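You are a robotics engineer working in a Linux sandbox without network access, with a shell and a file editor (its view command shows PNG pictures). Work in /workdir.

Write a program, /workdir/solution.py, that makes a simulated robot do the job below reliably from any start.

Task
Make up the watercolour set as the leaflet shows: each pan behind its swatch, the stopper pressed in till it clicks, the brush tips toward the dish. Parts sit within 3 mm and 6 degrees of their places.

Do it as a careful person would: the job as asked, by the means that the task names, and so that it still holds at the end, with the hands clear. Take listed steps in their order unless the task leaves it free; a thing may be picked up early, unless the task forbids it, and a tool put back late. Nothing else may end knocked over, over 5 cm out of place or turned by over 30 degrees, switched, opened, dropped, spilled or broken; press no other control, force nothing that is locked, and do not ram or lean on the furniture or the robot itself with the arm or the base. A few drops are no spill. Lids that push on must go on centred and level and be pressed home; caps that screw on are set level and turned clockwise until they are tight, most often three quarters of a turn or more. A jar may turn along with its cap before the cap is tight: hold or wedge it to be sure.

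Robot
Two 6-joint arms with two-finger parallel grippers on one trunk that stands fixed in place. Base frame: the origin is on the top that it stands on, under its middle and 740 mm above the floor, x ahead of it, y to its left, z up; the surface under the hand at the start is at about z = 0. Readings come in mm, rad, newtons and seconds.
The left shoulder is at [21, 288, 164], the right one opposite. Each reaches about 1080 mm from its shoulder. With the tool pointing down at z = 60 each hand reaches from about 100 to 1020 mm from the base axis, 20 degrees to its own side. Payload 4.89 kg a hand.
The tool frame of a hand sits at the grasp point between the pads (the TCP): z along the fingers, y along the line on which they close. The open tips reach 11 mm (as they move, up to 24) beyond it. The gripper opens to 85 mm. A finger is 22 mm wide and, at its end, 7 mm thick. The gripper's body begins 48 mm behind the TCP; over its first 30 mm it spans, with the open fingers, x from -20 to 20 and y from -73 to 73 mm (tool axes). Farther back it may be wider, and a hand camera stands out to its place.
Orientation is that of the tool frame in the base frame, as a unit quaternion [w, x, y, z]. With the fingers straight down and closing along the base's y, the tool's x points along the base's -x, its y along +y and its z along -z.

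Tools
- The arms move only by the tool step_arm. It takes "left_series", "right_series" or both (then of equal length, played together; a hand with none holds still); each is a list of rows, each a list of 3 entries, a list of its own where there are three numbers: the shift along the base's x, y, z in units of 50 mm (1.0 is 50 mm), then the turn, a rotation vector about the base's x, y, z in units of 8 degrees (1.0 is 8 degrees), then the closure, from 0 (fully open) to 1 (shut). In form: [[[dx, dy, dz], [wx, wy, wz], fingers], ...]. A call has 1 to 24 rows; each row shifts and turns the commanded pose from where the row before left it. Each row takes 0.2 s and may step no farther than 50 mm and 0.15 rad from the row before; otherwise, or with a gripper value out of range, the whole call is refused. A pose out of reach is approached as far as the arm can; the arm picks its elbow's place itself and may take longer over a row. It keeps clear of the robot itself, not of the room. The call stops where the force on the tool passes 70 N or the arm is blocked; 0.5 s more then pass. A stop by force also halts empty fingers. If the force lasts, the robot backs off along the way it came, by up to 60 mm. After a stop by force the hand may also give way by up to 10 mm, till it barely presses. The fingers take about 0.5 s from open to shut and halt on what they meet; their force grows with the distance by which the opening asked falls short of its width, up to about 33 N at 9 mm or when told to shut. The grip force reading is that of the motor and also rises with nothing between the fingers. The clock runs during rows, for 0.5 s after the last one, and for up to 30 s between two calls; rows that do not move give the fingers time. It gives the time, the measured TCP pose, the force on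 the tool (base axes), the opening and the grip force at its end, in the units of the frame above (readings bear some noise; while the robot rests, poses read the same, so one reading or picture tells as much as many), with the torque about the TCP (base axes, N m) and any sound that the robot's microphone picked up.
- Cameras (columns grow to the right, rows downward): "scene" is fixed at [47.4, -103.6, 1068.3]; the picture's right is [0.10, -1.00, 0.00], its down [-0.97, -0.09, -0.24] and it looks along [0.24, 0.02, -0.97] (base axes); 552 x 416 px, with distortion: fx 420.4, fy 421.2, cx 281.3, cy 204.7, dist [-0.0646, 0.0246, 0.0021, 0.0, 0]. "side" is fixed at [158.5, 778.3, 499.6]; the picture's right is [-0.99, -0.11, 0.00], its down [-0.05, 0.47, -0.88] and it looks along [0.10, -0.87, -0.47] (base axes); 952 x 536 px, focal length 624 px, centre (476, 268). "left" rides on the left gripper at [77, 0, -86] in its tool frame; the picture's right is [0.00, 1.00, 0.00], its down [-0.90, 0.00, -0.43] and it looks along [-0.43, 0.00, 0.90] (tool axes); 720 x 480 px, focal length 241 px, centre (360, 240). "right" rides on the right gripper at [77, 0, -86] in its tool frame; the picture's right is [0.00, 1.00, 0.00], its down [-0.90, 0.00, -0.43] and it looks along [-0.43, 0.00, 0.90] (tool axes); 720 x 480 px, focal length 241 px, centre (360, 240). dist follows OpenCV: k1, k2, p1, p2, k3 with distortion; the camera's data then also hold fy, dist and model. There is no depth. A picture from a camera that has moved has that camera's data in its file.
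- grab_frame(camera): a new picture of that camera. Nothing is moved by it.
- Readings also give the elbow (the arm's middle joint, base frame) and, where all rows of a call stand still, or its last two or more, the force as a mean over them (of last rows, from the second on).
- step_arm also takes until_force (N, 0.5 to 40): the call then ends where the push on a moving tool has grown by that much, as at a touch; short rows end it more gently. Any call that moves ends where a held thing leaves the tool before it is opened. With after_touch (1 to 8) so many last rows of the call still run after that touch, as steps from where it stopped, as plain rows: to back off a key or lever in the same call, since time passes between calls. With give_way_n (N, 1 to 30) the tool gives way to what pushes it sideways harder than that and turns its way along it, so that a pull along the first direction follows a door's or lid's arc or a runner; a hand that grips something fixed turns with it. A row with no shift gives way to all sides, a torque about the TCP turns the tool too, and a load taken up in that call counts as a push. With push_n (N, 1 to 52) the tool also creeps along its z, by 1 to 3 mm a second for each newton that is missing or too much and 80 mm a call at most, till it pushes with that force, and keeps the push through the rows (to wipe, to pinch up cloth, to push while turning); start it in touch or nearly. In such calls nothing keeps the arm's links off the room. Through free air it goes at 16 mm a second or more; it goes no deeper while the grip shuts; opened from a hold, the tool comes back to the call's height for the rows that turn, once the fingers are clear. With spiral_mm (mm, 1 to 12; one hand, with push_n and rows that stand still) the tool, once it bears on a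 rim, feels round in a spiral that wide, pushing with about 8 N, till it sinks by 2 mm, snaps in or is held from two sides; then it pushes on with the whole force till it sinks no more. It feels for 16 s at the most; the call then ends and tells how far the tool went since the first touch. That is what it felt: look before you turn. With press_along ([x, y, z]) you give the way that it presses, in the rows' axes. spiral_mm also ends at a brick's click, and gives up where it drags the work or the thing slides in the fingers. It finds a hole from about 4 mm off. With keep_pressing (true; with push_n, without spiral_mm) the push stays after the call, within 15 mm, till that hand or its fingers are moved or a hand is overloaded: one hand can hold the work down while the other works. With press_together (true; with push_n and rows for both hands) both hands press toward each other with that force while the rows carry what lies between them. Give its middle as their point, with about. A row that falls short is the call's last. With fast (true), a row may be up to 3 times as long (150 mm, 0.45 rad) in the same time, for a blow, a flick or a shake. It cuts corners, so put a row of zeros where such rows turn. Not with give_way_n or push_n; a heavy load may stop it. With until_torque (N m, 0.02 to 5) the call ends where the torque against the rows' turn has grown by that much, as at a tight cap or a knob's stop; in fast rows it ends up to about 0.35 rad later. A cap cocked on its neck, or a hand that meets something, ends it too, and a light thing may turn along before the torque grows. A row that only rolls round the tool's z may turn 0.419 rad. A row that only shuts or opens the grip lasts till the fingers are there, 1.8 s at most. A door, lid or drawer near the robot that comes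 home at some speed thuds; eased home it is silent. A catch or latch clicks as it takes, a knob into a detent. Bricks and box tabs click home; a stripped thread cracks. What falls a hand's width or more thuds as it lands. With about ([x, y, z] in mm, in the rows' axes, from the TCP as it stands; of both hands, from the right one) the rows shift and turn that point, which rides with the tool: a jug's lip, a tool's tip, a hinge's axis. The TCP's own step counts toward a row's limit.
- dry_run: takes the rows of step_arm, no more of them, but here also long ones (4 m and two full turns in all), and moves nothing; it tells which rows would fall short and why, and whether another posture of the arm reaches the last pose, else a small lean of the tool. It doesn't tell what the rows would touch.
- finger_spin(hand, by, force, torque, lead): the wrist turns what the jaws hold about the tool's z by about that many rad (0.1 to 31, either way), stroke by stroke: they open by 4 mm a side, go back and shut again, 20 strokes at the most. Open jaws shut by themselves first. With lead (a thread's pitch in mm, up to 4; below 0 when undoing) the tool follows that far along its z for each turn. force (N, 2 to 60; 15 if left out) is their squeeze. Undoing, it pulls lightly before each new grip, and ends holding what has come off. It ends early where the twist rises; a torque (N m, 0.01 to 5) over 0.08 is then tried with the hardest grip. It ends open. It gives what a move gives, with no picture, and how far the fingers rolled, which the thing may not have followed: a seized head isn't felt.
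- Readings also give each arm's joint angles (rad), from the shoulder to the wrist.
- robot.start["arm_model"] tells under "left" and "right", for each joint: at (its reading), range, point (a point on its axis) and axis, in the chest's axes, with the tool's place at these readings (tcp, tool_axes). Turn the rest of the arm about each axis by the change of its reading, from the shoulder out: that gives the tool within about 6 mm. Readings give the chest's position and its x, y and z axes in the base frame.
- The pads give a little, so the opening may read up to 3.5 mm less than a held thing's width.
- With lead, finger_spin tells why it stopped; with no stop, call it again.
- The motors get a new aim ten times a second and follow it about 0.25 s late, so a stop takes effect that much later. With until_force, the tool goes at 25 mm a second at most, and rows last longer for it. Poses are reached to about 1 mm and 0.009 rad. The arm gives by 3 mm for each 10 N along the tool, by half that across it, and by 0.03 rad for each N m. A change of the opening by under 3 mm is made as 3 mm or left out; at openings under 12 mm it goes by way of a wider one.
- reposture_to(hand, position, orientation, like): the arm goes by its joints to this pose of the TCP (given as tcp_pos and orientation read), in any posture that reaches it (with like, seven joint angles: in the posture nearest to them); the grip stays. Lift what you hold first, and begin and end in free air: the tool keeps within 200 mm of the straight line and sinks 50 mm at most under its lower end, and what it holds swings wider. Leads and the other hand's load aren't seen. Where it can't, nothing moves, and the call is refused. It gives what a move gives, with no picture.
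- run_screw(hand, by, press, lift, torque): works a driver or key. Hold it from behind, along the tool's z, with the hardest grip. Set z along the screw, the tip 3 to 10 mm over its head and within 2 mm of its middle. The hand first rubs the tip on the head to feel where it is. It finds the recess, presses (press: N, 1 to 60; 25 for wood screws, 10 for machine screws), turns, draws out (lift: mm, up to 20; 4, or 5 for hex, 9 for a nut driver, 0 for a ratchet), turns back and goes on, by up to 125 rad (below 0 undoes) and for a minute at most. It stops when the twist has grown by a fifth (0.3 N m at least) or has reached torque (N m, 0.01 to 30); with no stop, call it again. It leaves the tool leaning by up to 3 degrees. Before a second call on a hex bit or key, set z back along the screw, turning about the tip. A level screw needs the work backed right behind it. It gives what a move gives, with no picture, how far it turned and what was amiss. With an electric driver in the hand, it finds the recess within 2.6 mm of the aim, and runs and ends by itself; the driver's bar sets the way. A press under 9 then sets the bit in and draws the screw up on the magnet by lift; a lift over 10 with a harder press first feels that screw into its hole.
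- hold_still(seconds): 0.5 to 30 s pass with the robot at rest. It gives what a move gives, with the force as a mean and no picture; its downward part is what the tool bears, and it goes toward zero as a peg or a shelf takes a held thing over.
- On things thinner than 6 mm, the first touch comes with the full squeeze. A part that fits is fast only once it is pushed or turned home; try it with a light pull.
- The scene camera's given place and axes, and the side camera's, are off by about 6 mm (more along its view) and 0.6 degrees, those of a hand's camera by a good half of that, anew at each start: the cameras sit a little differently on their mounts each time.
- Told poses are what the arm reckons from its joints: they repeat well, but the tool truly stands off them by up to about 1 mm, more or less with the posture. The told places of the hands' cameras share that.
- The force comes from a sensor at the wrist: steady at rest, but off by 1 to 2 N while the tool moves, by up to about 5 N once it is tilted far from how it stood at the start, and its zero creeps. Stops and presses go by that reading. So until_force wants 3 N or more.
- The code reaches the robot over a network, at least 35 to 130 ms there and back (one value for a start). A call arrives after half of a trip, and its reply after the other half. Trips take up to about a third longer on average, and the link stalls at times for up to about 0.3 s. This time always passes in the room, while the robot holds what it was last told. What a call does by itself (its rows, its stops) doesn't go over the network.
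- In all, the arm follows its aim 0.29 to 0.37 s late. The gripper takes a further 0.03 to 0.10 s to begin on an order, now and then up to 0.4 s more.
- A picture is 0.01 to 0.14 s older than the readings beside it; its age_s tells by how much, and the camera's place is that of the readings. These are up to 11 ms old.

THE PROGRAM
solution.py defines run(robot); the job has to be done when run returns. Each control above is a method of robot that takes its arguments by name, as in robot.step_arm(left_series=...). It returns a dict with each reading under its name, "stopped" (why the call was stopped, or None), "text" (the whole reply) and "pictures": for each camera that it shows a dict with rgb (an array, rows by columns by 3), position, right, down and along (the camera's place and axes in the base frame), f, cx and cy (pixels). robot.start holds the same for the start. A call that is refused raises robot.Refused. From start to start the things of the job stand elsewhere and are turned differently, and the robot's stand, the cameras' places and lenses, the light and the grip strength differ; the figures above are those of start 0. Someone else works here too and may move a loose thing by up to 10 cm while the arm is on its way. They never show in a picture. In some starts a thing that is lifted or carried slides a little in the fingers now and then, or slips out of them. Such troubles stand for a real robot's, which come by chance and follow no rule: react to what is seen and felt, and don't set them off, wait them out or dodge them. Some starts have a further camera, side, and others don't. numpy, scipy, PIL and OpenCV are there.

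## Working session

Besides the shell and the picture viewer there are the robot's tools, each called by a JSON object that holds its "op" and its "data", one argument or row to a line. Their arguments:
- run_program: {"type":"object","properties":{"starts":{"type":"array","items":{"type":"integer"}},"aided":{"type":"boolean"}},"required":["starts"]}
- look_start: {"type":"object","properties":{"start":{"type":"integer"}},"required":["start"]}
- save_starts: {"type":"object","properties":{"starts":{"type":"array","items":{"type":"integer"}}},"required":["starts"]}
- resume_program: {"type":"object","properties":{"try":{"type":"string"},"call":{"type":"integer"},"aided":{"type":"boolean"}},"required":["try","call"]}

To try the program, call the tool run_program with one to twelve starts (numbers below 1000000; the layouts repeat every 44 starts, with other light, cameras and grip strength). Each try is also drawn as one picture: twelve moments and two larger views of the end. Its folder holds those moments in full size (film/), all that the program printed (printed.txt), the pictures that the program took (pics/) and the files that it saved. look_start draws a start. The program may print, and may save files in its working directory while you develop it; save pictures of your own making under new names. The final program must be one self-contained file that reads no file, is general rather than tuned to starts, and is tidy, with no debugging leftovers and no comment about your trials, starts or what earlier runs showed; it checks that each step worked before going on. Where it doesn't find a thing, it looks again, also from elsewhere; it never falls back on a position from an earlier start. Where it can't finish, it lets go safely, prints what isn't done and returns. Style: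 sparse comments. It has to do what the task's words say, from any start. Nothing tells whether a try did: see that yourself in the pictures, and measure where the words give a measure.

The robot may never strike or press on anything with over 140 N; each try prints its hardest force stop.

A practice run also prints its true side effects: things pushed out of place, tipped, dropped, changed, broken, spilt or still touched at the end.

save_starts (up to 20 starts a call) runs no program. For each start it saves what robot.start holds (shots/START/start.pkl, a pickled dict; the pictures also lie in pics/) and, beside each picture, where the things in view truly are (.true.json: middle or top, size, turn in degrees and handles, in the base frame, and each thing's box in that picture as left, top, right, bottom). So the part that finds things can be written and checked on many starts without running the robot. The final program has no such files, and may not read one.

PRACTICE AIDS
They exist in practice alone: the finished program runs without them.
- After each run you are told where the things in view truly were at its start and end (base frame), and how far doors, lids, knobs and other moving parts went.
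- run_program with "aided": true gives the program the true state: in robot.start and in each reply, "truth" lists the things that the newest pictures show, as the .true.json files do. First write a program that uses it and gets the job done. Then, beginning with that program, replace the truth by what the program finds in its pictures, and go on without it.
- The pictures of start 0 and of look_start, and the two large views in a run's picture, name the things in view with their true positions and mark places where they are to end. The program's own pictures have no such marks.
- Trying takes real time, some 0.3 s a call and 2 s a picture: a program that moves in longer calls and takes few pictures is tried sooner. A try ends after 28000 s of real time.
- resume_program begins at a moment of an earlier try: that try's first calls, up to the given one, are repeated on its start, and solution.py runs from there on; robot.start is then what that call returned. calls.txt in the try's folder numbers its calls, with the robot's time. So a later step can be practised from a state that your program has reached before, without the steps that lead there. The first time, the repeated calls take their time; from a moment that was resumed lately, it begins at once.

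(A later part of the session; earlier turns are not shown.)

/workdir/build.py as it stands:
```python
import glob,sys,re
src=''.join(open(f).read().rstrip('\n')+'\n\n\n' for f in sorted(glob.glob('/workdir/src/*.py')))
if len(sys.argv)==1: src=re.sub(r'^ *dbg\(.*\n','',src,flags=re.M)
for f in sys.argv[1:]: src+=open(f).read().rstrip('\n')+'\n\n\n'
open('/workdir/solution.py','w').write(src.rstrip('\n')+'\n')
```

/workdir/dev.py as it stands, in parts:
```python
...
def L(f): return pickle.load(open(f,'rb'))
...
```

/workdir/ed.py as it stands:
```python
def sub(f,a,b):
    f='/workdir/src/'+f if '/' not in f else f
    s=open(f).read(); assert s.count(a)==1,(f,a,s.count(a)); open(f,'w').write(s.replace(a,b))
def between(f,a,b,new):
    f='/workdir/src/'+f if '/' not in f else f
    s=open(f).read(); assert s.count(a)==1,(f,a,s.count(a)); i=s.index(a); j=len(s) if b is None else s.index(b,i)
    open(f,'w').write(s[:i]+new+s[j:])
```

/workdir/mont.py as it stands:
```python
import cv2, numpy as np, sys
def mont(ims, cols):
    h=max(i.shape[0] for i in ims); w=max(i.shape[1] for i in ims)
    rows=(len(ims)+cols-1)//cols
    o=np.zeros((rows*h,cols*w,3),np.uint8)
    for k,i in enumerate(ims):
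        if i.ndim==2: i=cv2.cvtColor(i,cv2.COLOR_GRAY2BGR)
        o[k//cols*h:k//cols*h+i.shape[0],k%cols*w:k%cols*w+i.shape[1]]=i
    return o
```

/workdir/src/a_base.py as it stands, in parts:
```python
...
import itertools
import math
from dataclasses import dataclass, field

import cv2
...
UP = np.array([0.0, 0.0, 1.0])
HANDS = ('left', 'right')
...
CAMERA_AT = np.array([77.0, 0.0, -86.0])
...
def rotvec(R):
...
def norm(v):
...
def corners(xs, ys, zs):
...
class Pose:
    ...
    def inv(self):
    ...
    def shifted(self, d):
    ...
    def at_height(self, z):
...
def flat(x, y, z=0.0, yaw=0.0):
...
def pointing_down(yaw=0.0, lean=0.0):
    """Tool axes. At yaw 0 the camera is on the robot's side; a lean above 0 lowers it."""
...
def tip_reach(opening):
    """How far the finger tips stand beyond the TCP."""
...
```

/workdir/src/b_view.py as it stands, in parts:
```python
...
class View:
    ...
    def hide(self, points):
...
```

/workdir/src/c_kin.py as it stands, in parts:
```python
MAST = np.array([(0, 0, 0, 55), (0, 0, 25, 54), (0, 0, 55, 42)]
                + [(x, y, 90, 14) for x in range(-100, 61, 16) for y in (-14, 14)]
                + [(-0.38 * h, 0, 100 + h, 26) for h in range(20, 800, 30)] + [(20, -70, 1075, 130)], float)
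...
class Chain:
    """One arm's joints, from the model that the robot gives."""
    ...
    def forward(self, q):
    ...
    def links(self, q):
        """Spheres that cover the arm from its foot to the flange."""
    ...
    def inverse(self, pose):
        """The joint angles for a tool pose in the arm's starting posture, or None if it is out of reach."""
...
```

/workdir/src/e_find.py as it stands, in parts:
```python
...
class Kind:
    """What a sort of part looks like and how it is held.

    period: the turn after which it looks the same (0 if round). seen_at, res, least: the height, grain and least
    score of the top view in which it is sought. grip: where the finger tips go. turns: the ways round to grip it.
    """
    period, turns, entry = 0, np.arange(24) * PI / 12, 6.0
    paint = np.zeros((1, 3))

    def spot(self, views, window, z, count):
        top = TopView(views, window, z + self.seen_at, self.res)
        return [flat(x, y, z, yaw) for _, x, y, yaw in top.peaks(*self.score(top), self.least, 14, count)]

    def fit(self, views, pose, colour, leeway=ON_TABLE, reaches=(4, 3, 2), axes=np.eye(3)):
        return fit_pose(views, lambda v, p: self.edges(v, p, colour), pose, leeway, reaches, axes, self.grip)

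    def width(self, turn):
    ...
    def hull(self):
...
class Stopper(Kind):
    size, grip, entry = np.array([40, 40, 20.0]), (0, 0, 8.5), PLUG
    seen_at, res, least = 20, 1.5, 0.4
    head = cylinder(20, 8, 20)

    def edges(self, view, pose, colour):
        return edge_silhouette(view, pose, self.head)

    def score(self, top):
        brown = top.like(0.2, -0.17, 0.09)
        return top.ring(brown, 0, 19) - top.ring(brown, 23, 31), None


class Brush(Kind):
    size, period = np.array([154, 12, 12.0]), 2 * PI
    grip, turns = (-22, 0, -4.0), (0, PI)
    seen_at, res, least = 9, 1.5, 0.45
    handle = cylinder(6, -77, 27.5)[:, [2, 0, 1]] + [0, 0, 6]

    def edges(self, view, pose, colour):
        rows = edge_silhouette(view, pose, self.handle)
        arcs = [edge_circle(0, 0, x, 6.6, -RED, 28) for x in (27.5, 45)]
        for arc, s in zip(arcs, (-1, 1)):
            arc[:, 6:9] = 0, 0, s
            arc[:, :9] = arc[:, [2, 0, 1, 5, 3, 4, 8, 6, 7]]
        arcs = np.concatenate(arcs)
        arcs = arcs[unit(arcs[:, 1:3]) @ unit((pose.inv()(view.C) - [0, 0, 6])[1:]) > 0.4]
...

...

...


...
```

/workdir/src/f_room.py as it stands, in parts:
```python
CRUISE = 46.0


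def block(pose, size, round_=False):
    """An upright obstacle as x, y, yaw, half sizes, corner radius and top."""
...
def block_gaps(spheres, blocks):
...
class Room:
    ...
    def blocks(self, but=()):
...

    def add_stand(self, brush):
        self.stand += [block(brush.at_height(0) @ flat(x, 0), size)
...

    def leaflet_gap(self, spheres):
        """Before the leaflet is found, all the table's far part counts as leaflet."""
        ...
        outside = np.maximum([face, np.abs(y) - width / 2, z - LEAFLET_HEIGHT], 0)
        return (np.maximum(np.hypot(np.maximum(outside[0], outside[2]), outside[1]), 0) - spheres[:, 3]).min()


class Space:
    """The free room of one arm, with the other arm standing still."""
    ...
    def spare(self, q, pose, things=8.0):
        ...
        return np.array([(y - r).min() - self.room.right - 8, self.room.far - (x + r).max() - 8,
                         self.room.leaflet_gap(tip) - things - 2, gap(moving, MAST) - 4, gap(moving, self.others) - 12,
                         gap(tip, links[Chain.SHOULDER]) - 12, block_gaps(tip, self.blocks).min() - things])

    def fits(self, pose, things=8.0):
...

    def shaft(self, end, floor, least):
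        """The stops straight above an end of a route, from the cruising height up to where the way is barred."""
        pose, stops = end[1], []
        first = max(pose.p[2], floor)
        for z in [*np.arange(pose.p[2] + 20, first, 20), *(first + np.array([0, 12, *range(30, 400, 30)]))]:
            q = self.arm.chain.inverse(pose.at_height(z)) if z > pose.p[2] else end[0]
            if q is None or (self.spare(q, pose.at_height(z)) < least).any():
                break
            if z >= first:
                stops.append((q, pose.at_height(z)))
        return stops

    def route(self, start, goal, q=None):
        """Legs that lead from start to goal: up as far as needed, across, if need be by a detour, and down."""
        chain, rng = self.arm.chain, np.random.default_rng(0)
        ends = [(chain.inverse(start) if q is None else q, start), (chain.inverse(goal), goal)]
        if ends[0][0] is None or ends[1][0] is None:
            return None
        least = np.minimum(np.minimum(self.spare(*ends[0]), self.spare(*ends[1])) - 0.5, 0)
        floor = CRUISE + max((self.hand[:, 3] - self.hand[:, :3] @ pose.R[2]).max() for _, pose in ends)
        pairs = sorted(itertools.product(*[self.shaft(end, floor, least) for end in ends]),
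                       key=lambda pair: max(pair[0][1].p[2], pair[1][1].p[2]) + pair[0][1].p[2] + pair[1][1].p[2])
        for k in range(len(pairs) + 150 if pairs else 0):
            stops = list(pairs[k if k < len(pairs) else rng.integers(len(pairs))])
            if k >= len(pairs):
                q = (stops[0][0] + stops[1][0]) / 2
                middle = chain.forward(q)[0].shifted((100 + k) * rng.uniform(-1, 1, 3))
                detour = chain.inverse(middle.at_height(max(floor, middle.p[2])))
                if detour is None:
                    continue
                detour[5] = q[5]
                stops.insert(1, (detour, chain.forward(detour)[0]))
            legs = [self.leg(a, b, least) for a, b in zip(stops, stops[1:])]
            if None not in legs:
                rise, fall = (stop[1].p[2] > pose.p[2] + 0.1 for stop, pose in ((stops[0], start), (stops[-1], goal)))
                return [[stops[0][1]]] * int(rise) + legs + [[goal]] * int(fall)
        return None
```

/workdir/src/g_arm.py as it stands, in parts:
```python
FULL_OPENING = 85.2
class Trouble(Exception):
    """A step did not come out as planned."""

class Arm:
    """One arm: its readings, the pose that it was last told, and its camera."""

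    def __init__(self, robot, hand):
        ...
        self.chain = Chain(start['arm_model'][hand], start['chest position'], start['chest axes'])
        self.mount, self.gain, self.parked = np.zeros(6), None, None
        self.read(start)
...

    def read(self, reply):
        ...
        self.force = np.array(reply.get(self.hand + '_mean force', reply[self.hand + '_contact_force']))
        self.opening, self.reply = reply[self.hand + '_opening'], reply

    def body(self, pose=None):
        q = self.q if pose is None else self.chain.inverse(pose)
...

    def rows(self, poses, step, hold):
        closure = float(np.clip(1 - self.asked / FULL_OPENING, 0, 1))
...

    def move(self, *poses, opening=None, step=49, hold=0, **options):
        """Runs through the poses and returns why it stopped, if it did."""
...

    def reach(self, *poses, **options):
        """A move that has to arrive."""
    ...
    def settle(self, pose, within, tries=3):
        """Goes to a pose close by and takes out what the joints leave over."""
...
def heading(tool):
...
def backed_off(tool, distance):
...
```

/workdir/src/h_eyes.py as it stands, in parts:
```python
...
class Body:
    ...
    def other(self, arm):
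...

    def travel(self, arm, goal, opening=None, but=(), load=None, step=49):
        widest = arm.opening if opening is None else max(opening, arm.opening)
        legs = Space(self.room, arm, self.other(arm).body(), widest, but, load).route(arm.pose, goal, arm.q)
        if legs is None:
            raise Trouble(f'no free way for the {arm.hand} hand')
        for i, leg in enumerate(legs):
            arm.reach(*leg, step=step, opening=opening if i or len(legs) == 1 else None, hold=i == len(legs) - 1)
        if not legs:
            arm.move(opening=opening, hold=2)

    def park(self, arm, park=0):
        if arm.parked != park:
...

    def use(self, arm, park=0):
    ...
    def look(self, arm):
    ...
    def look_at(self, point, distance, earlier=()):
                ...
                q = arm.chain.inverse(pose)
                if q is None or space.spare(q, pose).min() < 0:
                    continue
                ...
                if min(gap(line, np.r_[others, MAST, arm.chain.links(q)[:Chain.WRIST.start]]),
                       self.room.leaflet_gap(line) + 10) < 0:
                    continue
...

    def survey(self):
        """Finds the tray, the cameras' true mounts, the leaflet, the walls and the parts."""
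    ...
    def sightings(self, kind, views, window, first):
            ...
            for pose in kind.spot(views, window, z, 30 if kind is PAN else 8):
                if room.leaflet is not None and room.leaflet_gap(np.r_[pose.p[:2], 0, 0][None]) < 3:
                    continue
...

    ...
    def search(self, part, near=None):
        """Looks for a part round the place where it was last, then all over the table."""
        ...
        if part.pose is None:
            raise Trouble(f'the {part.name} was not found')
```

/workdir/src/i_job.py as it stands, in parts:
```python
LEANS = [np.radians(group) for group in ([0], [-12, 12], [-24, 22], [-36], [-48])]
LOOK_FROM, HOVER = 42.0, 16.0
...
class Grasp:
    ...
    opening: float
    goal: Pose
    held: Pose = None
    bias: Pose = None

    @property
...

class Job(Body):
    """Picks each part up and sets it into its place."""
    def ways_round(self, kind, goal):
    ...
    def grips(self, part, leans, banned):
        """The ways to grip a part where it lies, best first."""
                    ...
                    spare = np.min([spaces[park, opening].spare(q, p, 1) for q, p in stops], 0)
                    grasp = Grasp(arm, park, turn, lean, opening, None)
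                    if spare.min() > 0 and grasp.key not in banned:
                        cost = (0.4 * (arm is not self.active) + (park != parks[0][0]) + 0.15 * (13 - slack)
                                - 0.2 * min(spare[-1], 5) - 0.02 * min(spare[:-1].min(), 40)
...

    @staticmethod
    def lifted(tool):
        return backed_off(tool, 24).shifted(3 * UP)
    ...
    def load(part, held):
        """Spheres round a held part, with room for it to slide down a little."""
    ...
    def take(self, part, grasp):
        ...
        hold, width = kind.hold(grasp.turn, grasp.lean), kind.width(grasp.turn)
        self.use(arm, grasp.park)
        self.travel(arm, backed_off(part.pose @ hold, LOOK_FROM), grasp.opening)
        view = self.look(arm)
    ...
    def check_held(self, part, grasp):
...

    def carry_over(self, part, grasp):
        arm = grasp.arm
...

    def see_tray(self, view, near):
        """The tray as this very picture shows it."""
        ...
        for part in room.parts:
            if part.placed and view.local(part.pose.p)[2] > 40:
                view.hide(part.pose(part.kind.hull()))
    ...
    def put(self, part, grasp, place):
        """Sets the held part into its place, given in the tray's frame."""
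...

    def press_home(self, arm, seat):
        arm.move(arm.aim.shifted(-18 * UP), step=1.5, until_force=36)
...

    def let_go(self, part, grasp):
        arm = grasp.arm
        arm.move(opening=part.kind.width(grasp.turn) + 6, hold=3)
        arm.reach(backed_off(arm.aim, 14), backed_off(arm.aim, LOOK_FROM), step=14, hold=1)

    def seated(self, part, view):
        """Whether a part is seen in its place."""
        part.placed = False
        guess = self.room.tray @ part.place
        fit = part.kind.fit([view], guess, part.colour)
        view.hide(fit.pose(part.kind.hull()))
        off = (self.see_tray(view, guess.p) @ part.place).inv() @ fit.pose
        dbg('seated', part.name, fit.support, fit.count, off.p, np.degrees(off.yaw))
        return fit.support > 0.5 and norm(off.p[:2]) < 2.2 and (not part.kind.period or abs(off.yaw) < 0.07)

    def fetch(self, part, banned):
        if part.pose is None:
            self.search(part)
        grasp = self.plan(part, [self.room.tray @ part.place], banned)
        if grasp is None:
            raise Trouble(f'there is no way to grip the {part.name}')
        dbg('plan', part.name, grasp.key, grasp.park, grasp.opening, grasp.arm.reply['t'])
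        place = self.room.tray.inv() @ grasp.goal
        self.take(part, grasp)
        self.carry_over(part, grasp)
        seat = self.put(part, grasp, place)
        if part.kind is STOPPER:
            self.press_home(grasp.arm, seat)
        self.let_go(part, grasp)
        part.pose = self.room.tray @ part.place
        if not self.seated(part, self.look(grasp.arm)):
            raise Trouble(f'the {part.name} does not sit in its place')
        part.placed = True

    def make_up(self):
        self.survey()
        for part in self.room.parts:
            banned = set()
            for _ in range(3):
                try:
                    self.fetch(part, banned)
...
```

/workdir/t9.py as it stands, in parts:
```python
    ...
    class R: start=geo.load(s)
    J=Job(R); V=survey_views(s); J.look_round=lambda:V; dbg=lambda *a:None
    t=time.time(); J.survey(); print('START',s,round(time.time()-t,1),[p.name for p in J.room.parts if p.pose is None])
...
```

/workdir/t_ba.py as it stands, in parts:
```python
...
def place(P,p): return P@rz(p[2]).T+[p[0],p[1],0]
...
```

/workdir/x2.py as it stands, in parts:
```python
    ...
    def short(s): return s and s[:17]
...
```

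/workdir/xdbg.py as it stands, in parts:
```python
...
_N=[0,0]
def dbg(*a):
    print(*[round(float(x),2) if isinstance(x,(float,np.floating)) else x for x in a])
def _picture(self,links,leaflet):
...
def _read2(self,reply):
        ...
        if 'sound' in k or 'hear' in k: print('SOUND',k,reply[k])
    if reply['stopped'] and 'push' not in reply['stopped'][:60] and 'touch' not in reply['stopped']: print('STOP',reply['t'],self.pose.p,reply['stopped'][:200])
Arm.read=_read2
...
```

View /workdir/runs/013_start0/film.png

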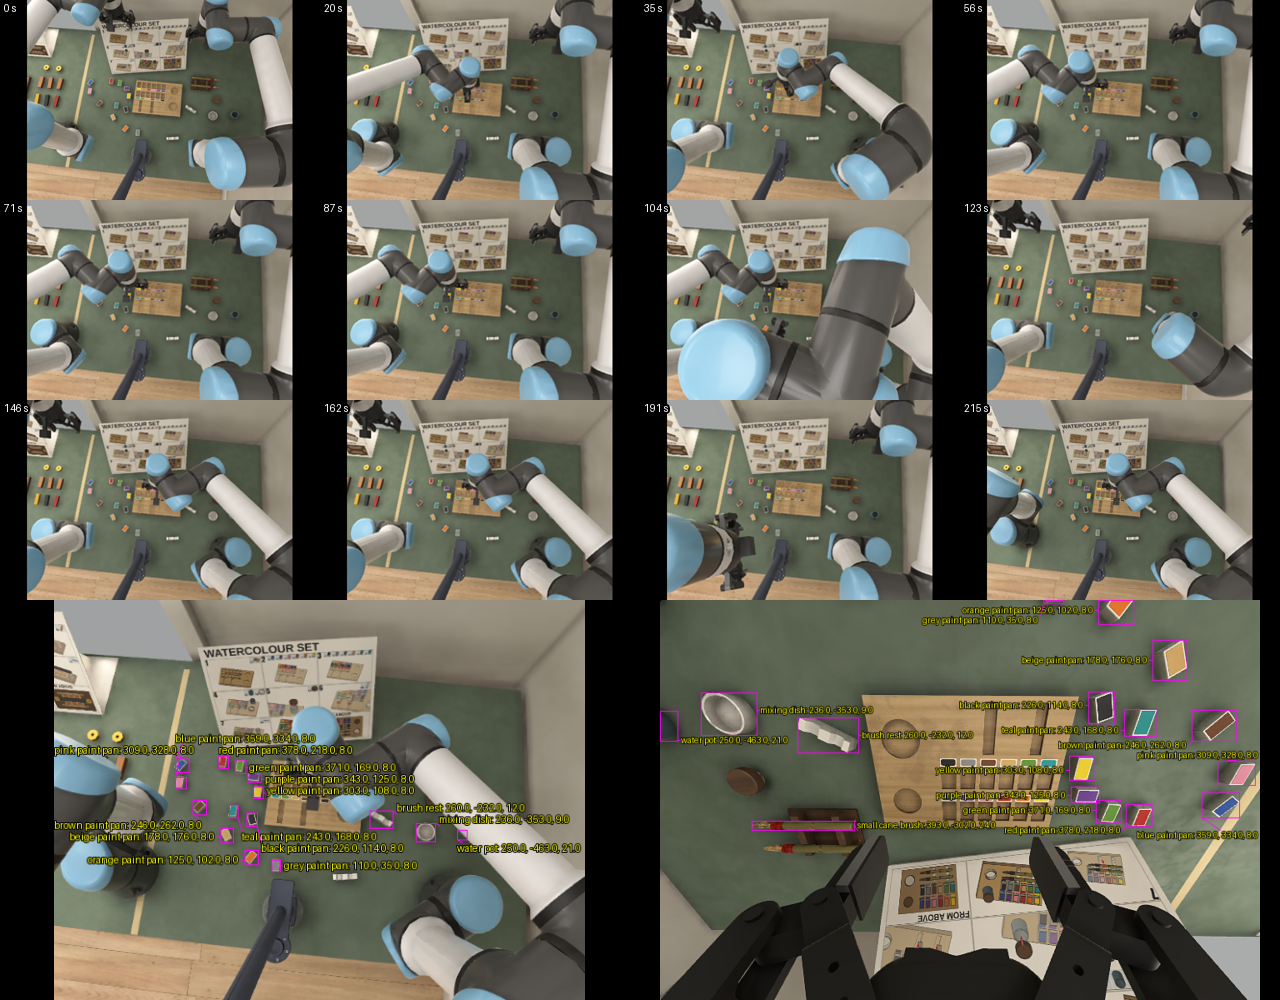

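```bash
cd /workdir && cat > u9.py <<'E'
from dev import *
from scipy.optimize import minimize
S=L('dryS.pkl'); d=geo.load(0); ch={h:Chain(d['arm_model'][h],d['chest position'],d['chest axes']) for h in HANDS}
rod=ch['left'].rod
HZ=np.array([0,-30,-60,-90,-120.]); cls=np.r_[rod,9+np.arange(5),14]; NC=15
def pts(h,q):
    P=ch[h].forward(q)[0]; return np.r_[ch[h].links(q)[:,:3],P(np.c_[np.zeros((5,2)),HZ]),P([[82,0,-96]])]
def table(a,ca,b,cb,nb):
    M=cdist(a,b); T=np.full((NC,nb),1e4)
    for i in set(ca):
        for j in set(cb): T[i,j]=M[np.ix_(ca==i,cb==j)].min()
    return T
mc=np.r_[[0]*3,[1]*22,[2]*26,3]; print(len(mc),len(MAST))
X=[]
for h,park,q,P,ob,oq,w,s in S:
    a=pts(h,q); o=pts('left' if h=='right' else 'right',oq)
    X.append((table(a[5:],cls[5:],o,cls,NC),table(a[34:],cls[34:],a[:13],cls[:13],NC),table(a[5:],cls[5:],MAST[:,:3],mc,4),0 if w=='ok' else 1 if 'other' in w else 2,s))
O,B,M,Y,SH=map(np.array,zip(*X))
r0=np.array([r for r,n in Chain.RODS]+[20,30,41,41,41,30.]); m0=np.array([54,14,26,130.])
def gaps(x):
    r,m=x[:NC],x[NC:]
    return (O-r[:,None]-r).min((1,2)),np.minimum((B-r[:,None]-r).min((1,2)),(M-r[:,None]-m).min((1,2)))
x0=np.r_[r0,m0]
def loss(x):
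    go,gb=gaps(x); sp=lambda t:np.logaddexp(0,t/2)
    return sp(-go[Y==0]).sum()+sp(-gb[Y==0]).sum()+2*sp(go[Y==1]).sum()+2*sp(gb[Y==2]).sum()+0.003*((x-x0-8)**2).sum()
print('body cases'); 
for i in np.nonzero(Y==2)[0]:
    b=B[i]-r0[:,None]-r0; m=M[i]-r0[:,None]-m0
    print(S[i][0],S[i][3][0].round(),SH[i],'self',b.min().round(),np.unravel_index(b.argmin(),b.shape)[0],'mast',m.min().round(),*np.unravel_index(m.argmin(),m.shape),S[i][2].round(2))
r=minimize(loss,x0+10,method='Powell',options=dict(maxiter=30)); x=r.x
print(x.round(),(x-x0).round()); go,gb=gaps(x)
print(np.sort(go[Y==0])[:10],np.sort(go[Y==1])[-10:]); print(np.sort(gb[Y==0])[:10],np.sort(gb[Y==2])[-10:])
E
python u9.py
```

```text
52 52
body cases
left [101. 253.  30.] 14.0 self 26.0 7 mast 128.0 8 2 [ 1.09 -0.39  2.8   2.27  1.97 -1.21]
left [218. 274. 200.] 8.0 self 41.0 9 mast 135.0 4 2 [-0.27 -1.04  2.45  1.38  1.36  1.41]
left [  36. -134.   30.] 25.0 self 274.0 7 mast 8.0 7 2 [1.37 0.4  1.97 2.38 1.57 2.  ]
left [152. 239.  82.] 9.0 self 50.0 6 mast 185.0 2 0 [ 0.38 -0.86  2.73  1.87  1.57 -1.6 ]
left [ 43. 294. 200.] 11.0 self 31.0 9 mast 167.0 8 2 [ 1.11 -0.8   2.39  1.25  1.83 -0.64]
left [167. 200.  87.] 8.0 self 48.0 11 mast 179.0 2 0 [ 0.13 -0.73  2.69  1.77  1.28 -1.88]
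left [ 20. -39. 200.] 9.0 self 284.0 7 mast 10.0 11 2 [1.47 0.01 1.94 1.89 1.77 1.88]
left [115.  79.  30.] 4.0 self 30.0 7 mast 38.0 11 1 [1.04 0.03 2.78 3.2  1.61 0.1 ]
left [  6. 283. 200.] 21.0 self 31.0 9 mast 191.0 8 2 [ 1.19 -0.94  2.41  1.31  1.71 -0.72]
left [108. 187.  30.] 13.0 self 26.0 6 mast 105.0 14 0 [ 0.53 -0.52  2.8   2.16  1.39  1.01]
left [  15. -100.   75.] 12.0 self 260.0 7 mast 5.0 7 2 [1.4  0.26 2.03 2.29 1.57 1.71]
left [ 28. 231. 117.] 16.0 self 15.0 14 mast 166.0 10 0 [ 0.97 -0.98  2.66  1.68  1.57 -1.01]
left [ 36.  49. 125.] 23.0 self 137.0 7 mast 16.0 9 1 [ 1.3  -0.26  2.47  2.4   1.61 -2.8 ]
left [ 29. -74. 120.] 12.0 self 254.0 7 mast 26.0 11 2 [1.36 0.13 2.05 2.18 1.57 1.74]
left [ 176. -441.   75.] 25.0 self 512.0 7 mast 59.0 4 2 [ 1.23  0.99  0.82  1.87  1.37 -1.27]
left [ 165. -362.   75.] 16.0 self 545.0 14 mast 73.0 4 2 [1.15 1.15 0.46 1.1  1.19 0.58]
right [ 253. -351.  126.] 8.0 self 55.0 11 mast 86.0 4 2 [-0.37 -0.89  2.62  1.73  1.57 -1.91]
right [  93. -208.   75.] 10.0 self 7.0 14 mast 155.0 9 0 [ 0.35 -0.66  2.67  1.66  1.35  0.53]
right [ 204. -231.  200.] 3.0 self 45.0 9 mast 149.0 4 2 [-0.2  -0.93  2.44  1.31  1.24 -2.11]
right [211. 440.  75.] 8.0 self 535.0 7 mast 44.0 4 2 [ 1.24  1.07  0.62  1.7   1.57 -0.45]
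right [ 50. -90.  30.] 9.0 self 102.0 7 mast 8.0 11 0 [ 1.34 -0.02  2.57  2.59  1.78  1.37]
right [ -4. 133. 110.] 22.0 self 296.0 7 mast 2.0 14 2 [1.44 0.28 1.89 2.17 1.57 0.03]
right [ 301. -398.   30.] 6.0 self 30.0 7 mast 162.0 4 2 [-0.49 -0.42  2.78  2.37  1.57 -2.86]
right [ 156. -316.   75.] 8.0 self 44.0 11 mast 183.0 14 1 [ 0.4  -0.7   2.72  1.8   1.89  2.17]
right [ 305. -424.  123.] 5.0 self 56.0 11 mast 83.0 4 2 [-0.96 -0.74  2.59  1.65  1.3  -1.79]
right [ 44. 265.  68.] 3.0 self 384.0 7 mast 102.0 4 2 [1.4  0.59 1.53 2.12 1.57 1.09]
right [207. 364.  30.] 11.0 self 392.0 7 mast 102.0 4 2 [1.16 0.77 1.5  2.66 1.4  2.74]
right [ 18. 269.  75.] 11.0 self 382.0 7 mast 108.0 4 2 [1.36 0.58 1.54 2.11 1.36 1.52]
right [105. 277.  69.] 9.0 self 419.0 7 mast 97.0 4 2 [ 1.26  0.67  1.37  1.89  1.42 -2.36]
right [141. 251.  30.] 24.0 self 290.0 7 mast -0.0 7 2 [ 1.36  0.64  1.93  3.13  1.88 -2.68]
[ 82.  86.  89.  44. 105.  50.  56.  33.  29.  29.  42.  55.  43.  30.   8.  48. -21.  28. 138.] [  8.  24.  27.  -8.  43.   8.  13. -10. -14.   9.  12.  14.   2. -11. -22.  -6. -35.   2.   8.]
[-19.31 -17.24 -17.24 -15.45 -15.14 -14.05 -11.99 -11.39 -11.23 -10.53] [ 8.99 11.22 12.89 13.64 15.88 15.99 16.16 16.76 17.83 29.47]
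[-20.32 -19.48 -19.34 -19.09 -18.84 -18.37 -13.19 -12.84 -12.5  -12.  ] [ 9.9   9.95 13.6  14.61 14.75 28.6  52.86 57.42 57.92 63.15]
```

```bash
cd /workdir && cat > st.py <<'E'
import re,sys,glob,numpy as np
np.set_printoptions(suppress=True,linewidth=200,precision=2)
A=lambda s:np.array(s.split(),float)
for d in sorted(sum([glob.glob(f'runs/{r}_start*') for r in sys.argv[1:]],[]),key=lambda d:(d[:8],int(d.split('start')[1]))):
    out=[]; name=''; nd=n1=0
    for l in open(d+'/printed.txt'):
        v=re.findall(r'\[(v\d+)\]',l); 
        if v: lastv=v[-1]
        l=re.sub(r'\[[vs]\d+\] ','',l).strip()
        if m:=re.match(r'plan (.*?) \((.*?)\) (\d)',l): name=m[1]; key=m[2].replace("'","").replace(' ','')+'p'+m[3]
        elif m:=re.match(r'pre .*? ([\d.]+) \d+ \[(.*?)\]',l):
            if np.abs(A(m[2])).max()>2.2 or float(m[1])<0.7: out.append(f'{lastv} {name} pre {m[1]} {A(m[2])[:2].round(1)}')
        elif m:=re.match(r'held ([\d.]+)',l):
            if float(m[1])<0.6: out.append(f'{lastv} {name} held {m[1]}')
        elif m:=re.match(r'hand ([\d.]+) slid \[(.*?)\] \[(.*?)\]',l):
            if np.abs(A(m[2])).max()>1.2 or np.abs(A(m[3])).max()>3.5 or float(m[1])<0.58: out.append(f'{lastv} {name} hand {m[1]} slid {A(m[2]).round(1)} {A(m[3]).round()}')
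        elif m:=re.match(r'tray ([\d.]+) \d+ \[(.*?)\]',l):
            if np.abs(A(m[2])).max()>2.2 or float(m[1])<0.8: out.append(f'{lastv} {name} tray {m[1]} {A(m[2]).round(1)}')
        elif m:=re.match(r'down (\d)',l):
            nd+=m[1]=='0'; n1+=m[1]=='1'
            if int(m[1])>=3: out.append(f'{lastv} {name} down {m[1]}')
        elif m:=re.match(r'seated .*? ([\d.]+) \d+ \[(.*?)\] (.*)',l):
            if np.abs(A(m[2])).max()>1.5 or float(m[1])<0.6: out.append(f'{lastv} {name} seated {m[1]} {A(m[2]).round(1)} {m[3]}')
        elif l.startswith('STOP'):
            if 'as much as was asked' not in l: out.append(f'{lastv} {l[:150]}')
        elif l.startswith('SOUND'):
            if 'snap' not in l or name!='stopper': out.append(f'{lastv} {name} {l}')
        elif l and not re.match(r'stock|at |grip |end$|press|dry|final|zres',l): out.append(f'{lastv} ({key if name else ""}) {l[:130]}')
    print('==',d[5:],f'retries {n1}/{nd}'); 
    for o in out[:int(__import__("os").environ.get("N",25))]: print('   ',o)
E
python st.py 011 | grep -v "out of reach\|met something\|heard\|stops so\|stopped in"
```

```text
== 011_start0 retries 5/18
    v96 front brush held 0.58
    v98 (right,180,0p0) Not done: ['brown pan']
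== 011_start1 retries 3/17
    v82 stopper seated 0.22 [-0.4 -1.2 -0. ] -2.59
    v82 (right,15,0p0) stopper: the stopper does not sit in its place
    v85 stopper pre 0.66 [-3.4 -2.1]
    v87 stopper hand 0.45 slid [ 0.2 -0.2 -0.2] [ 0. -1. -0.]
    v88 stopper seated 0.14 [ 0.2  1.1 -0. ] -0.47
    v88 (right,30,0p0) stopper: the stopper does not sit in its place
    v104 stopper pre 0.58 [-2.6  2.6]
    v106 (left,315,0p0) stopper: the stopper has turned in the fingers
    v133 (left,315,0p0) the stopper was not found
    v150 (right,180,0p0) Not done: ['blue pan', 'teal pan', 'pot', 'stopper']
== 011_start5 retries 0/16
    v26 pink pan hand 1.0 slid [ 0.5  0.  -0. ] [ 0. -4.  0.]
    v97 front brush hand 0.81 slid [-0.   0.  -1.3] [ 0. -0. -0.]
    v98 (right,180,0p0) Not done: ['purple pan', 'blue pan', 'black pan']
== 011_start9 retries 0/18
    v78 stopper seated 0.18 [-1.6 -2.   0. ] -0.21
    v78 (right,0,0p0) stopper: the stopper does not sit in its place
    v81 stopper pre 0.96 [-3.7 -1.8]
    v83 stopper hand 0.53 slid [ 0.2  0.  -0.4] [ 0. -1.  0.]
    v84 stopper seated 0.42 [-2.2 -3.   0.2] 0.54
    v84 (right,15,0p0) stopper: the stopper does not sit in its place
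    v100 stopper pre 0.68 [ 0.4 -3.3]
    v101 (right,15,0p0) stopper: the stopper does not sit well in the fingers
    v119 (right,180,0p0) Not done: ['blue pan', 'pot', 'stopper']
== 011_start14 retries 2/13
    v102 back brush seated 0.55 [-3.  -0.7 -0. ] -0.27
    v102 (right,180,0p0) back brush: the back brush does not sit in its place
    v131 (right,180,0p0) the back brush was not found
== 011_start15 retries 2/16
    v14 yellow pan hand 0.97 slid [ 0.1 -0.  -1.2] [-0. -1. -0.]
    v95 back brush seated 0.59 [-0.1  0.   0.3] -0.0
    v99 (left,0,0p1) Not done: ['blue pan', 'black pan', 'dish']
```

```bash
cd /workdir && python - <<'E'
from ed import *
sub('f_room.py','CRUISE = 46.0\n','''CRUISE = 46.0
# Room to keep where it can be had: toward the two walls, the leaflet, the mast, the other arm, the shoulder, things.
COMFORT = np.array([14, 14, 6, 22, 28, 33, 0])
''')
between('f_room.py','    def shaft(self',None,'''    def shaft(self, end, floor, least):
        """The stops straight above an end of a route, from the cruising height up to where the way is barred."""
        pose, stops = end[1], []
        first = max(pose.p[2], floor)
        for z in [*np.arange(pose.p[2] + 20, first, 20), *(first + np.r_[0, 12, 30, 55, 85:400:45])]:
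            q = self.arm.chain.inverse(pose.at_height(z)) if z > pose.p[2] else end[0]
            if q is None or (self.spare(q, pose.at_height(z)) < least).any():
                break
            if z >= first:
                stops.append((q, pose.at_height(z)))
        return stops

    def crossings(self, pairs, floor):
        """The stops of ways between two shafts: first the direct ones, lowest first, then some with a detour."""
        chain, rng = self.arm.chain, np.random.default_rng(0)
        yield from sorted(pairs, key=lambda pair: np.sort([stop[1].p[2] for stop in pair]) @ (1, 2))
        for k in range(120 if pairs else 0):
            a, b = pairs[rng.integers(len(pairs))]
            q = (a[0] + b[0]) / 2
            middle = chain.forward(q)[0].shifted((100 + k) * rng.uniform(-1, 1, 3))
            detour = chain.inverse(middle.at_height(max(floor, middle.p[2])))
            if detour is not None:
                detour[5] = q[5]
                yield a, (detour, chain.forward(detour)[0]), b

    def routes(self, start, goal, q=None, each=3):
        """Lists of legs that lead from start to goal: up as far as needed, across, and down."""
        chain = self.arm.chain
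        ends = [(chain.inverse(start) if q is None else q, start), (chain.inverse(goal), goal)]
        if ends[0][0] is None or self.fits(goal, 0) < -1:
            return
        floor = CRUISE + max((self.hand[:, 3] - self.hand[:, :3] @ pose.R[2]).max() for _, pose in ends)
        for wanted in (COMFORT, 0):
            least, found = np.minimum(np.minimum(self.spare(*ends[0]), self.spare(*ends[1])) - 2, wanted), 0
            pairs = list(itertools.product(*[self.shaft(end, floor, least) for end in ends]))
            for stops in self.crossings(pairs, floor):
                legs = [self.leg(a, b, least) for a, b in zip(stops, stops[1:])]
                if None not in legs:
                    rise = [[stops[0][1]]] if stops[0][1].p[2] > start.p[2] + 0.1 else []
                    yield rise + legs + ([[goal]] if stops[-1][1].p[2] > goal.p[2] + 0.1 else [])
                    found += 1
                    if found == each:
                        break
''')
sub('g_arm.py','''    def move(self, *poses''','''    def can_follow(self, legs):
        """Asks the robot whether the arm would get through these legs without falling short."""
        every = next(k for k in itertools.count(1) if sum(math.ceil(len(leg) / k) for leg in legs) <= 24)
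        poses = [self.aim] + [pose for leg in legs for pose in leg[(len(leg) - 1) % every::every]]
        rows = [self.row(b.p - a.p, rotvec(b.R @ a.R.T)) for a, b in zip(poses, poses[1:])]
        try:
            reply = self.robot.dry_run(**{self.hand + '_series': rows})
        except self.robot.Refused:
            return False
        dbg(*(['dry', reply['text'][:110]] if 'short' in reply['text'] else []))
        return not any('fall short' in key for key in reply)

    def move(self, *poses''')
between('g_arm.py','    def rows(self','    def can_follow','''    def row(self, shift, turn):
        return [(shift / 50).tolist(), (np.degrees(turn) / 8).tolist(), float(np.clip(1 - self.asked / FULL_OPENING, 0, 1))]

    def rows(self, poses, step, hold):
        rows = []
        for a, b in zip((self.aim, *poses), poses):
            shift, turn = b.p - a.p, rotvec(b.R @ a.R.T)
            n = max(1, math.ceil(max(norm(shift) / step, norm(turn) / 0.148)))
            rows += [self.row(shift / n, turn / n)] * n
        return rows + [self.row(np.zeros(3), np.zeros(3))] * hold

''')
sub('g_arm.py','''        self.opening, self.reply = reply[self.hand + '_opening'], reply
''','''        self.opening, self.reply = reply[self.hand + '_opening'], reply
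        self.clicked |= any(word in str(reply.get('heard')) for word in ('snap', 'click'))
''')
sub('g_arm.py','self.mount, self.gain, self.parked = np.zeros(6), None, None','self.mount, self.gain, self.parked, self.clicked = np.zeros(6), None, None, False')
between('h_eyes.py','    def travel(self','    def park(self','''    def travel(self, arm, goal, opening=None, but=(), load=None, step=49):
        widest = arm.opening if opening is None else max(opening, arm.opening)
        space = Space(self.room, arm, self.other(arm).body(), widest, but, load)
        legs = next(filter(arm.can_follow, space.routes(arm.pose, goal, arm.q)), None)
        if legs is None:
            raise Trouble(f'there is no free way for the {arm.hand} hand')
        for i, leg in enumerate(legs):
            arm.reach(*leg, step=step, opening=opening if i or len(legs) == 1 else None, hold=i == len(legs) - 1)

''')
sub('e_find.py','''    paint = np.zeros((1, 3))
''','''    paint, needs = np.zeros((1, 3)), None
''')
sub('e_find.py','''    seen_at, res, least = 20, 1.5, 0.4
''','''    seen_at, res, least, needs = 20, 1.5, 0.4, Pot
''')
sub('e_find.py','''    seen_at, res, least = 9, 1.5, 0.45
''','''    seen_at, res, least, needs = 9, 1.5, 0.45, Rest
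''')
sub('f_room.py','''    def add_stand(self''','''    def free_spots(self, part, count):
        """Places on the bare table where a part can wait with room all round it, the best first."""
        spots = corners(range(140, 500, 20), range(-400, 401, 20), (0,))
        spheres = np.c_[spots, np.full(len(spots), max(part.kind.size) / 2)]
        clear = np.minimum(block_gaps(spheres, self.blocks([part])[1:]).min(1), self.leaflet_gap(spheres, None) - 50)
        bases = cdist(spots[:, :2], [(21, 288), (21, -288), (0, 0)]) - (290, 290, 170)
        score = np.minimum(clear, 45) + 0.3 * np.minimum(bases.min(1), 0) - 0.02 * norm(spots - self.tray.p)
        chosen = []
        for i in np.argsort(-score):
            if clear[i] > 18 and len(chosen) < count and all(norm(spots[i] - p.p) > 70 for p in chosen):
                chosen.append(Pose(spots[i], self.tray.R))
        return chosen

    def add_stand(self''')
sub('f_room.py','''    def leaflet_gap(self, spheres):''','''    def leaflet_gap(self, spheres):''')
sub('f_room.py','''self.leaflet_gap(spheres, None)''','''self.leaflet_gaps(spheres)''')
sub('f_room.py','''    def leaflet_gap(self, spheres):''','''    def leaflet_gaps(self, spheres):''')
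sub('f_room.py','''        return (np.maximum(np.hypot(np.maximum(outside[0], outside[2]), outside[1]), 0) - spheres[:, 3]).min()''','''        return np.hypot(np.maximum(outside[0], outside[2]), outside[1]) - spheres[:, 3]''')
sub('f_room.py','self.room.leaflet_gap(tip) - things','self.room.leaflet_gaps(tip).min() - things')
sub('h_eyes.py','self.room.leaflet_gap(line) + 10','self.room.leaflet_gaps(line).min() + 10')
sub('h_eyes.py','room.leaflet_gap(np.r_[pose.p[:2], 0, 0][None]) < 3','room.leaflet_gaps(np.r_[pose.p[:2], 0, 0][None])[0] < 3')
sub('h_eyes.py','''                if q is None or space.spare(q, pose).min() < 0:''','''                if q is None or (space.spare(q, pose) < COMFORT / 2).any():''')
sub('i_job.py','LEANS = [np.radians(group) for group in ([0], [-12, 12], [-24, 22], [-36], [-48])]','LEANS = [np.radians(group) for group in ([0, -12, 12], [-24, 22], [-36], [-48])]')
between('i_job.py','                        cost = (0.4','    @staticmethod\n    def lifted','''                        cost = (0.4 * (arm is not self.active) + 0.5 * (park != parks[0][0]) + (park > 0)
                                + 0.15 * (13 - slack) - 0.2 * min(spare[-1], 5) + 0.06 * max(COMFORT - spare)
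                                + 3 * abs(lean) + 0.3 * abs(stops[0][0][5]) + norm(tool.p - arm.chain.point[0]) / 500
                                + (kind.period and abs(math.sin(turn - kind.turns[0]))))
                        options.append((cost, grasp, others))
                        break
        return [option[1:] for option in sorted(options, key=lambda o: o[0])]

    def deliveries(self, part, grasp, others, goals, start):
        """The poses at the goals to which a grip can bring its part, each with the way there from start."""
        arm, kind, hold = grasp.arm, part.kind, grasp.held.inv()
        but = [p for p in self.room.parts if p is part or type(p.kind) is kind.needs]
        space = Space(self.room, arm, others, kind.width(grasp.turn) + 6, but)
        loaded = Space(self.room, arm, others, kind.width(grasp.turn), [part], self.load(part, grasp.held))
        roll = arm.chain.inverse(start)
        for goal in goals if roll is not None else ():
            options = []
            for pose in self.ways_round(kind, goal):
                tool = pose @ hold
                q = arm.chain.inverse(tool)
                spare = np.full(1, -1) if q is None else space.spare(q, tool, 0.2)
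                if spare.min() > 0:
                    off = norm(tool(CAMERA_AT)[:2] - self.room.tray((-25, 20, 0))[:2])
                    options.append((0.2 * abs(q[5] - roll[5]) + max(off, 60) / 60 + 0.06 * max(COMFORT - spare), pose))
            for _, pose in sorted(options, key=lambda o: o[0])[:2]:
                for legs in itertools.islice(loaded.routes(start, (pose @ hold).shifted(HOVER * UP)), 1):
                    yield pose, legs + [[pose @ hold]]

    def plan(self, part, goals, banned):
        """A grip that also lets the part be carried to one of the goals and be let go there."""
        for leans in LEANS:
            tried = Counter()
            for grasp, others in self.grips(part, leans, banned):
                arm, tool = grasp.arm, part.pose @ grasp.held.inv()
                tried[arm, grasp.lean] += 1
                if tried[arm, grasp.lean] > 4:
                    continue
                for grasp.goal, carry_legs in self.deliveries(part, grasp, others, goals, self.lifted(tool)):
                    self.use(arm, grasp.park)
                    space = Space(self.room, arm, others, grasp.opening)
                    for legs in itertools.islice(space.routes(arm.pose, backed_off(tool, LOOK_FROM), arm.q), 1):
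                        if arm.can_follow(legs + [[tool], [self.lifted(tool)]] + carry_legs):
                            return grasp
        return None

''')
sub('i_job.py','grasp = Grasp(arm, park, turn, lean, opening, None)','grasp = Grasp(arm, park, turn, lean, opening, kind.hold(turn, lean).inv())')
sub('i_job.py','''    goal: Pose
    held: Pose = None
''','''    held: Pose
    goal: Pose = None
''')
sub('a_base.py','import math\n','import math\nfrom collections import Counter\n')
sub('i_job.py','''        self.use(arm, grasp.park)
        self.travel(arm, backed_off(part.pose''','''        self.travel(arm, backed_off(part.pose''')
between('i_job.py','    def carry_over(self','    def see_tray','''    def lift(self, part, grasp):
        tool, part.pose, self.holding = grasp.arm.aim, None, grasp
        grasp.arm.reach(tool.shifted(3 * UP), self.lifted(tool), step=12)
        self.check_held(part, grasp)

    def carry_over(self, part, grasp):
        hover = (grasp.goal @ grasp.held.inv()).shifted(HOVER * UP)
        self.travel(grasp.arm, hover, None, [part], self.load(part, grasp.held), 36)
        self.check_held(part, grasp)

''')
between('i_job.py','    def press_home(self',None,'''    def let_go(self, part, grasp):
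        arm, self.holding = grasp.arm, None
        arm.move(opening=part.kind.width(grasp.turn) + 6, hold=3)
        arm.reach(backed_off(arm.aim, 14), backed_off(arm.aim, LOOK_FROM), step=14, hold=1)

    def set_down(self, part, grasp):
        """Lowers the held part until it stands on what is below it."""
        arm = grasp.arm
        arm.move(arm.aim.shifted(-((arm.pose @ grasp.held).p[2] + 3) * UP), step=4, until_force=7)
        part.pose = (arm.pose @ grasp.held).at_height(0)
        part.pose = flat(*part.pose.p, part.pose.yaw)
        self.let_go(part, grasp)

    def put_aside(self, part, grasp):
        """Frees the hand after a trouble."""
        arm = grasp.arm
        try:
            self.check_held(part, grasp)
        except Trouble:
            self.holding = None
            return
        arm.move(arm.pose.shifted(12 * UP), step=6)
        spots = self.room.free_spots(part, 6)
        for grasp.goal, _ in self.deliveries(part, grasp, self.other(arm).body(), spots, arm.pose):
            with suppress(Trouble):
                self.carry_over(part, grasp)
                break
        self.set_down(part, grasp)

    def press_home(self, part, arm):
        """Presses on the stopper's top with shut fingers until it clicks."""
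        space = Space(self.room, arm, self.other(arm).body(), 0)
        top = part.pose((part.kind.size[2] + tip_reach(0)) * UP)
        tools = [Pose(top, pointing_down(heading(arm.pose) + turn)) for turn in (0, 1, -1, 2, -2, 3)]
        tool = next((t for t in tools if space.fits(t.shifted(3 * UP), 0) > 0), None)
        if tool is None:
            raise Trouble('the stopper cannot be pressed from here')
        self.travel(arm, tool.shifted(16 * UP), 0)
        arm.move(hold=2)
        for force in (24, 38):
            arm.settle(tool.shifted(6 * UP), 0.6, 2)
            arm.move(tool.shifted(-18 * UP), step=1.5, until_force=force)
            dbg('press', arm.pose.p - tool.p, arm.force, arm.clicked)
            if arm.clicked:
                break
        arm.reach(tool.shifted(8 * UP), tool.shifted(30 * UP), step=12)
        arm.move(opening=50, hold=3)
        if not arm.clicked:
            raise Trouble('the stopper did not click')

    def seated(self, part, view):
        """Whether a part is seen in its place."""
        guess = self.room.tray @ part.place
        fit = part.kind.fit([view], guess, part.colour)
        view.hide(fit.pose(part.kind.hull()))
        off = (self.see_tray(view, guess.p, part) @ part.place).inv() @ fit.pose
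        dbg('seated', part.name, fit.support, fit.count, off.p, np.degrees(off.yaw))
        return fit.support > 0.5 and norm(off.p[:2]) < 2.2 and (not part.kind.period or abs(off.yaw) < 0.07)

    def fetch(self, part, banned):
        """Brings a part to its place, or first to a spot where it can be gripped as its place needs."""
        grasp = self.plan(part, [self.room.tray @ part.place], banned)
        direct = grasp is not None
        grasp = grasp or self.plan(part, self.room.free_spots(part, 3), banned)
        if grasp is None:
            banned.clear()
            raise Trouble(f'there is no way to grip the {part.name}')
        dbg('plan', part.name, grasp.key, grasp.park, grasp.opening, grasp.arm.reply['t'], direct)
        place, grasp.arm.clicked = self.room.tray.inv() @ grasp.goal, False
        banned.add(grasp.key)
        self.take(part, grasp)
        self.lift(part, grasp)
        banned.clear()
        self.carry_over(part, grasp)
        if not direct:
            self.set_down(part, grasp)
            return
        self.put(part, grasp, place)
        part.pose = self.room.tray @ part.place
        self.let_go(part, grasp)
        if not self.seated(part, self.look(grasp.arm)):
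            raise Trouble(f'the {part.name} does not sit in its place')
        if part.kind is STOPPER:
            self.press_home(part, grasp.arm)
        part.placed = True

    def attend(self, part):
        """Keeps at one part until it is in its place or the tries are spent."""
        banned, near = set(), None
        for _ in range(7):
            try:
                if part.pose is None:
                    self.search(part, near)
                self.fetch(part, banned)
                if part.placed:
                    return
            except Trouble as trouble:
                print(f'{part.name}: {trouble}')
                if isinstance(trouble, Lost):
                    return
                near = self.active.pose.p if part.pose is None else part.pose.p
                self.free_hand(part)
                near, part.pose = near if part.pose is None else part.pose.p, None

    def free_hand(self, part):
        arm = self.active
        with suppress(Trouble):
            if self.holding is not None:
                self.put_aside(part, self.holding)
        if arm.asked == 0:
            arm.move(opening=min(FULL_OPENING, arm.opening + 8), hold=3)
        if arm.pose.p[2] < 70:
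            arm.move(backed_off(arm.pose, 30), step=15)

    def make_up(self):
        self.holding = None
        self.survey()
        parts = self.room.parts
        for part in parts:
            if all(p.placed for p in parts if type(p.kind) is part.kind.needs):
                self.attend(part)
        for arm in self.arms:
            self.park(arm)
        print('Not done:', [p.name for p in parts if not p.placed])


def run(robot):
    Job(robot).make_up()
''')
sub('a_base.py','from collections import Counter\n','from collections import Counter\nfrom contextlib import suppress\n')
sub('g_arm.py','''class Arm:''','''class Lost(Trouble):
    """A thing was sought everywhere and not found."""


class Arm:''')
sub('h_eyes.py',"raise Trouble(f'the {part.name} was not found')","raise Lost(f'the {part.name} was not found')")
sub('i_job.py','def see_tray(self, view, near):','def see_tray(self, view, near, but=None):')
sub('i_job.py','if part.placed and view.local','if part.placed and part is not but and view.local')
sub('/workdir/xdbg.py','''def dbg(*a):
    print(''','''def dbg(*a):
    if a: print(''')
sub('/workdir/xdbg.py',"if reply['stopped'] and 'push' not in reply['stopped'][:60] and 'touch' not in reply['stopped']","if reply['stopped'] and 'as much as was asked' not in reply['stopped']")
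sub('/workdir/t9.py',"J=Job(R);","J=Job(R); Arm.can_follow=lambda s,l:True; J.use=lambda a,p=0:None;")
E
python t9.py 0 1 5 9 11 14 15 19 20 25 30
```

```text
START 0 8.9 []
yellow:l X, orange:l, red:l, pink:l, purple:l, blue:l, teal:l, green:l, beige:l, brown:r, grey:r lean-12@[110.  35.], black:l, pot:l lean12@[ 250. -462.] (1.7s), dish:l, stopper:r, left:r X, right:r lean-12@[  99. -148.] X, back:r, front:r
START 1 8.7 []
yellow:l lean-12@[129. 183.], orange:l lean-12@[128. 233.], red:l, pink:r (1.5s), purple:l, blue:r, teal:r, green:r, beige:r park1, brown:r park1, grey:l, black:r, pot:l park1 lean-12@[  34. -157.], dish:l park1, stopper:r, left:r lean-12@[118.  64.] X, right:r lean-12@[ 170. -205.] X, back:r, front:r
START 5 8.1 []
yellow:l, orange:l, red:l, pink:l, purple:l lean-12@[249. 277.], blue:r park1 lean12@[124. 324.], teal:l, green:l, beige:r, brown:l, grey:l, black:r, pot:l (1.9s), dish:l park1, stopper:r, left:r X, right:r X, back:r, front:r
START 9 8.9 []
yellow:l, orange:l, red:l, pink:l, purple:l, blue:l lean-12@[230. 246.], teal:l, green:l, beige:l, brown:l, grey:l, black:l, pot:l lean12@[ 189. -403.] (1.9s), dish:l, stopper:r, left:r X, right:r X, back:r, front:r
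START 11 8.4 []
yellow:l, orange:l lean-12@[128. 182.], red:l, pink:l lean-12@[289. 331.], purple:l, blue:r, teal:r, green:l, beige:l lean-12@[135. 238.], brown:l, grey:l, black:l, pot:l lean22@[86. 31.] (2.1s), dish:l park1, stopper:r lean-12@[ 231. -267.], left:l lean12@[ 178. -397.] (1.6s), right:l park1 X, back:r, front:r
START 14 7.8 []
yellow:l, orange:l lean12@[131. 241.], red:l, pink:r, purple:r, blue:r park1 lean-36@[135. 323.], teal:l lean-12@[197. 241.], green:l lean-12@[267. 275.], beige:r, brown:r (1.5s), grey:l, black:l lean-12@[171. 193.], pot:l lean-12@[109. 168.], dish:l lean12@[ 179. -337.] (1.2s), stopper:r lean-12@[ 176. -224.], left:l lean12@[  96. -151.] X, right:l lean12@[  15. -136.] X, back:r, front:r
START 15 8.7 []
yellow:l, orange:l, red:l, pink:l, purple:l, blue:r, teal:l, green:l, beige:r park1, brown:l, grey:l, black:l lean-12@[263. 287.], pot:r, dish:l lean12@[ 110. -158.], stopper:r, left:l X, right:l park1 lean-24@[ 51. -75.], back:r, front:r
START 19 8.9 []
yellow:l, orange:l lean-12@[158. 236.], red:l, pink:r park1, purple:l, blue:l lean12@[294. 389.], teal:l lean-12@[282. 315.], green:l, beige:r, brown:l, grey:l, black:l, pot:l, dish:l park1, stopper:r, left:r X, right:l park1 lean12@[  72. -303.], back:r, front:r
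START 20 7.6 []
yellow:l, orange:l lean12@[112.  47.], red:l, pink:l, purple:l, blue:r, teal:r, green:r, beige:r park1, brown:l lean-12@[293. 327.], grey:l, black:l, pot:r, dish:l (2.0s), stopper:r, left:r lean22@[ 196. -461.] X (6.9s), right:r lean-12@[ 113. -169.] X, back:r, front:r
START 25 7.7 []
yellow:l, orange:l, red:l, pink:r, purple:r, blue:l lean-12@[146. 235.], teal:l, green:l, beige:l lean-12@[119. 190.], brown:l, grey:l, black:l, pot:r, dish:l lean12@[ 188. -342.] (1.2s), stopper:r, left:r lean-12@[ 119. -157.] X, right:r X, back:r, front:r
START 30 8.9 []
yellow:l, orange:l lean-12@[178. 224.], red:l, pink:l, purple:l, blue:r (1.8s), teal:l, green:l, beige:r lean12@[198. 342.], brown:l lean-12@[317. 401.], grey:l, black:l, pot:l, dish:r, stopper:r lean-12@[ 284. -196.], left:l park1 X, right:r X, back:r, front:r
```

```bash
cd /workdir && python build.py xdbg.py
```

```text
(no output)
```

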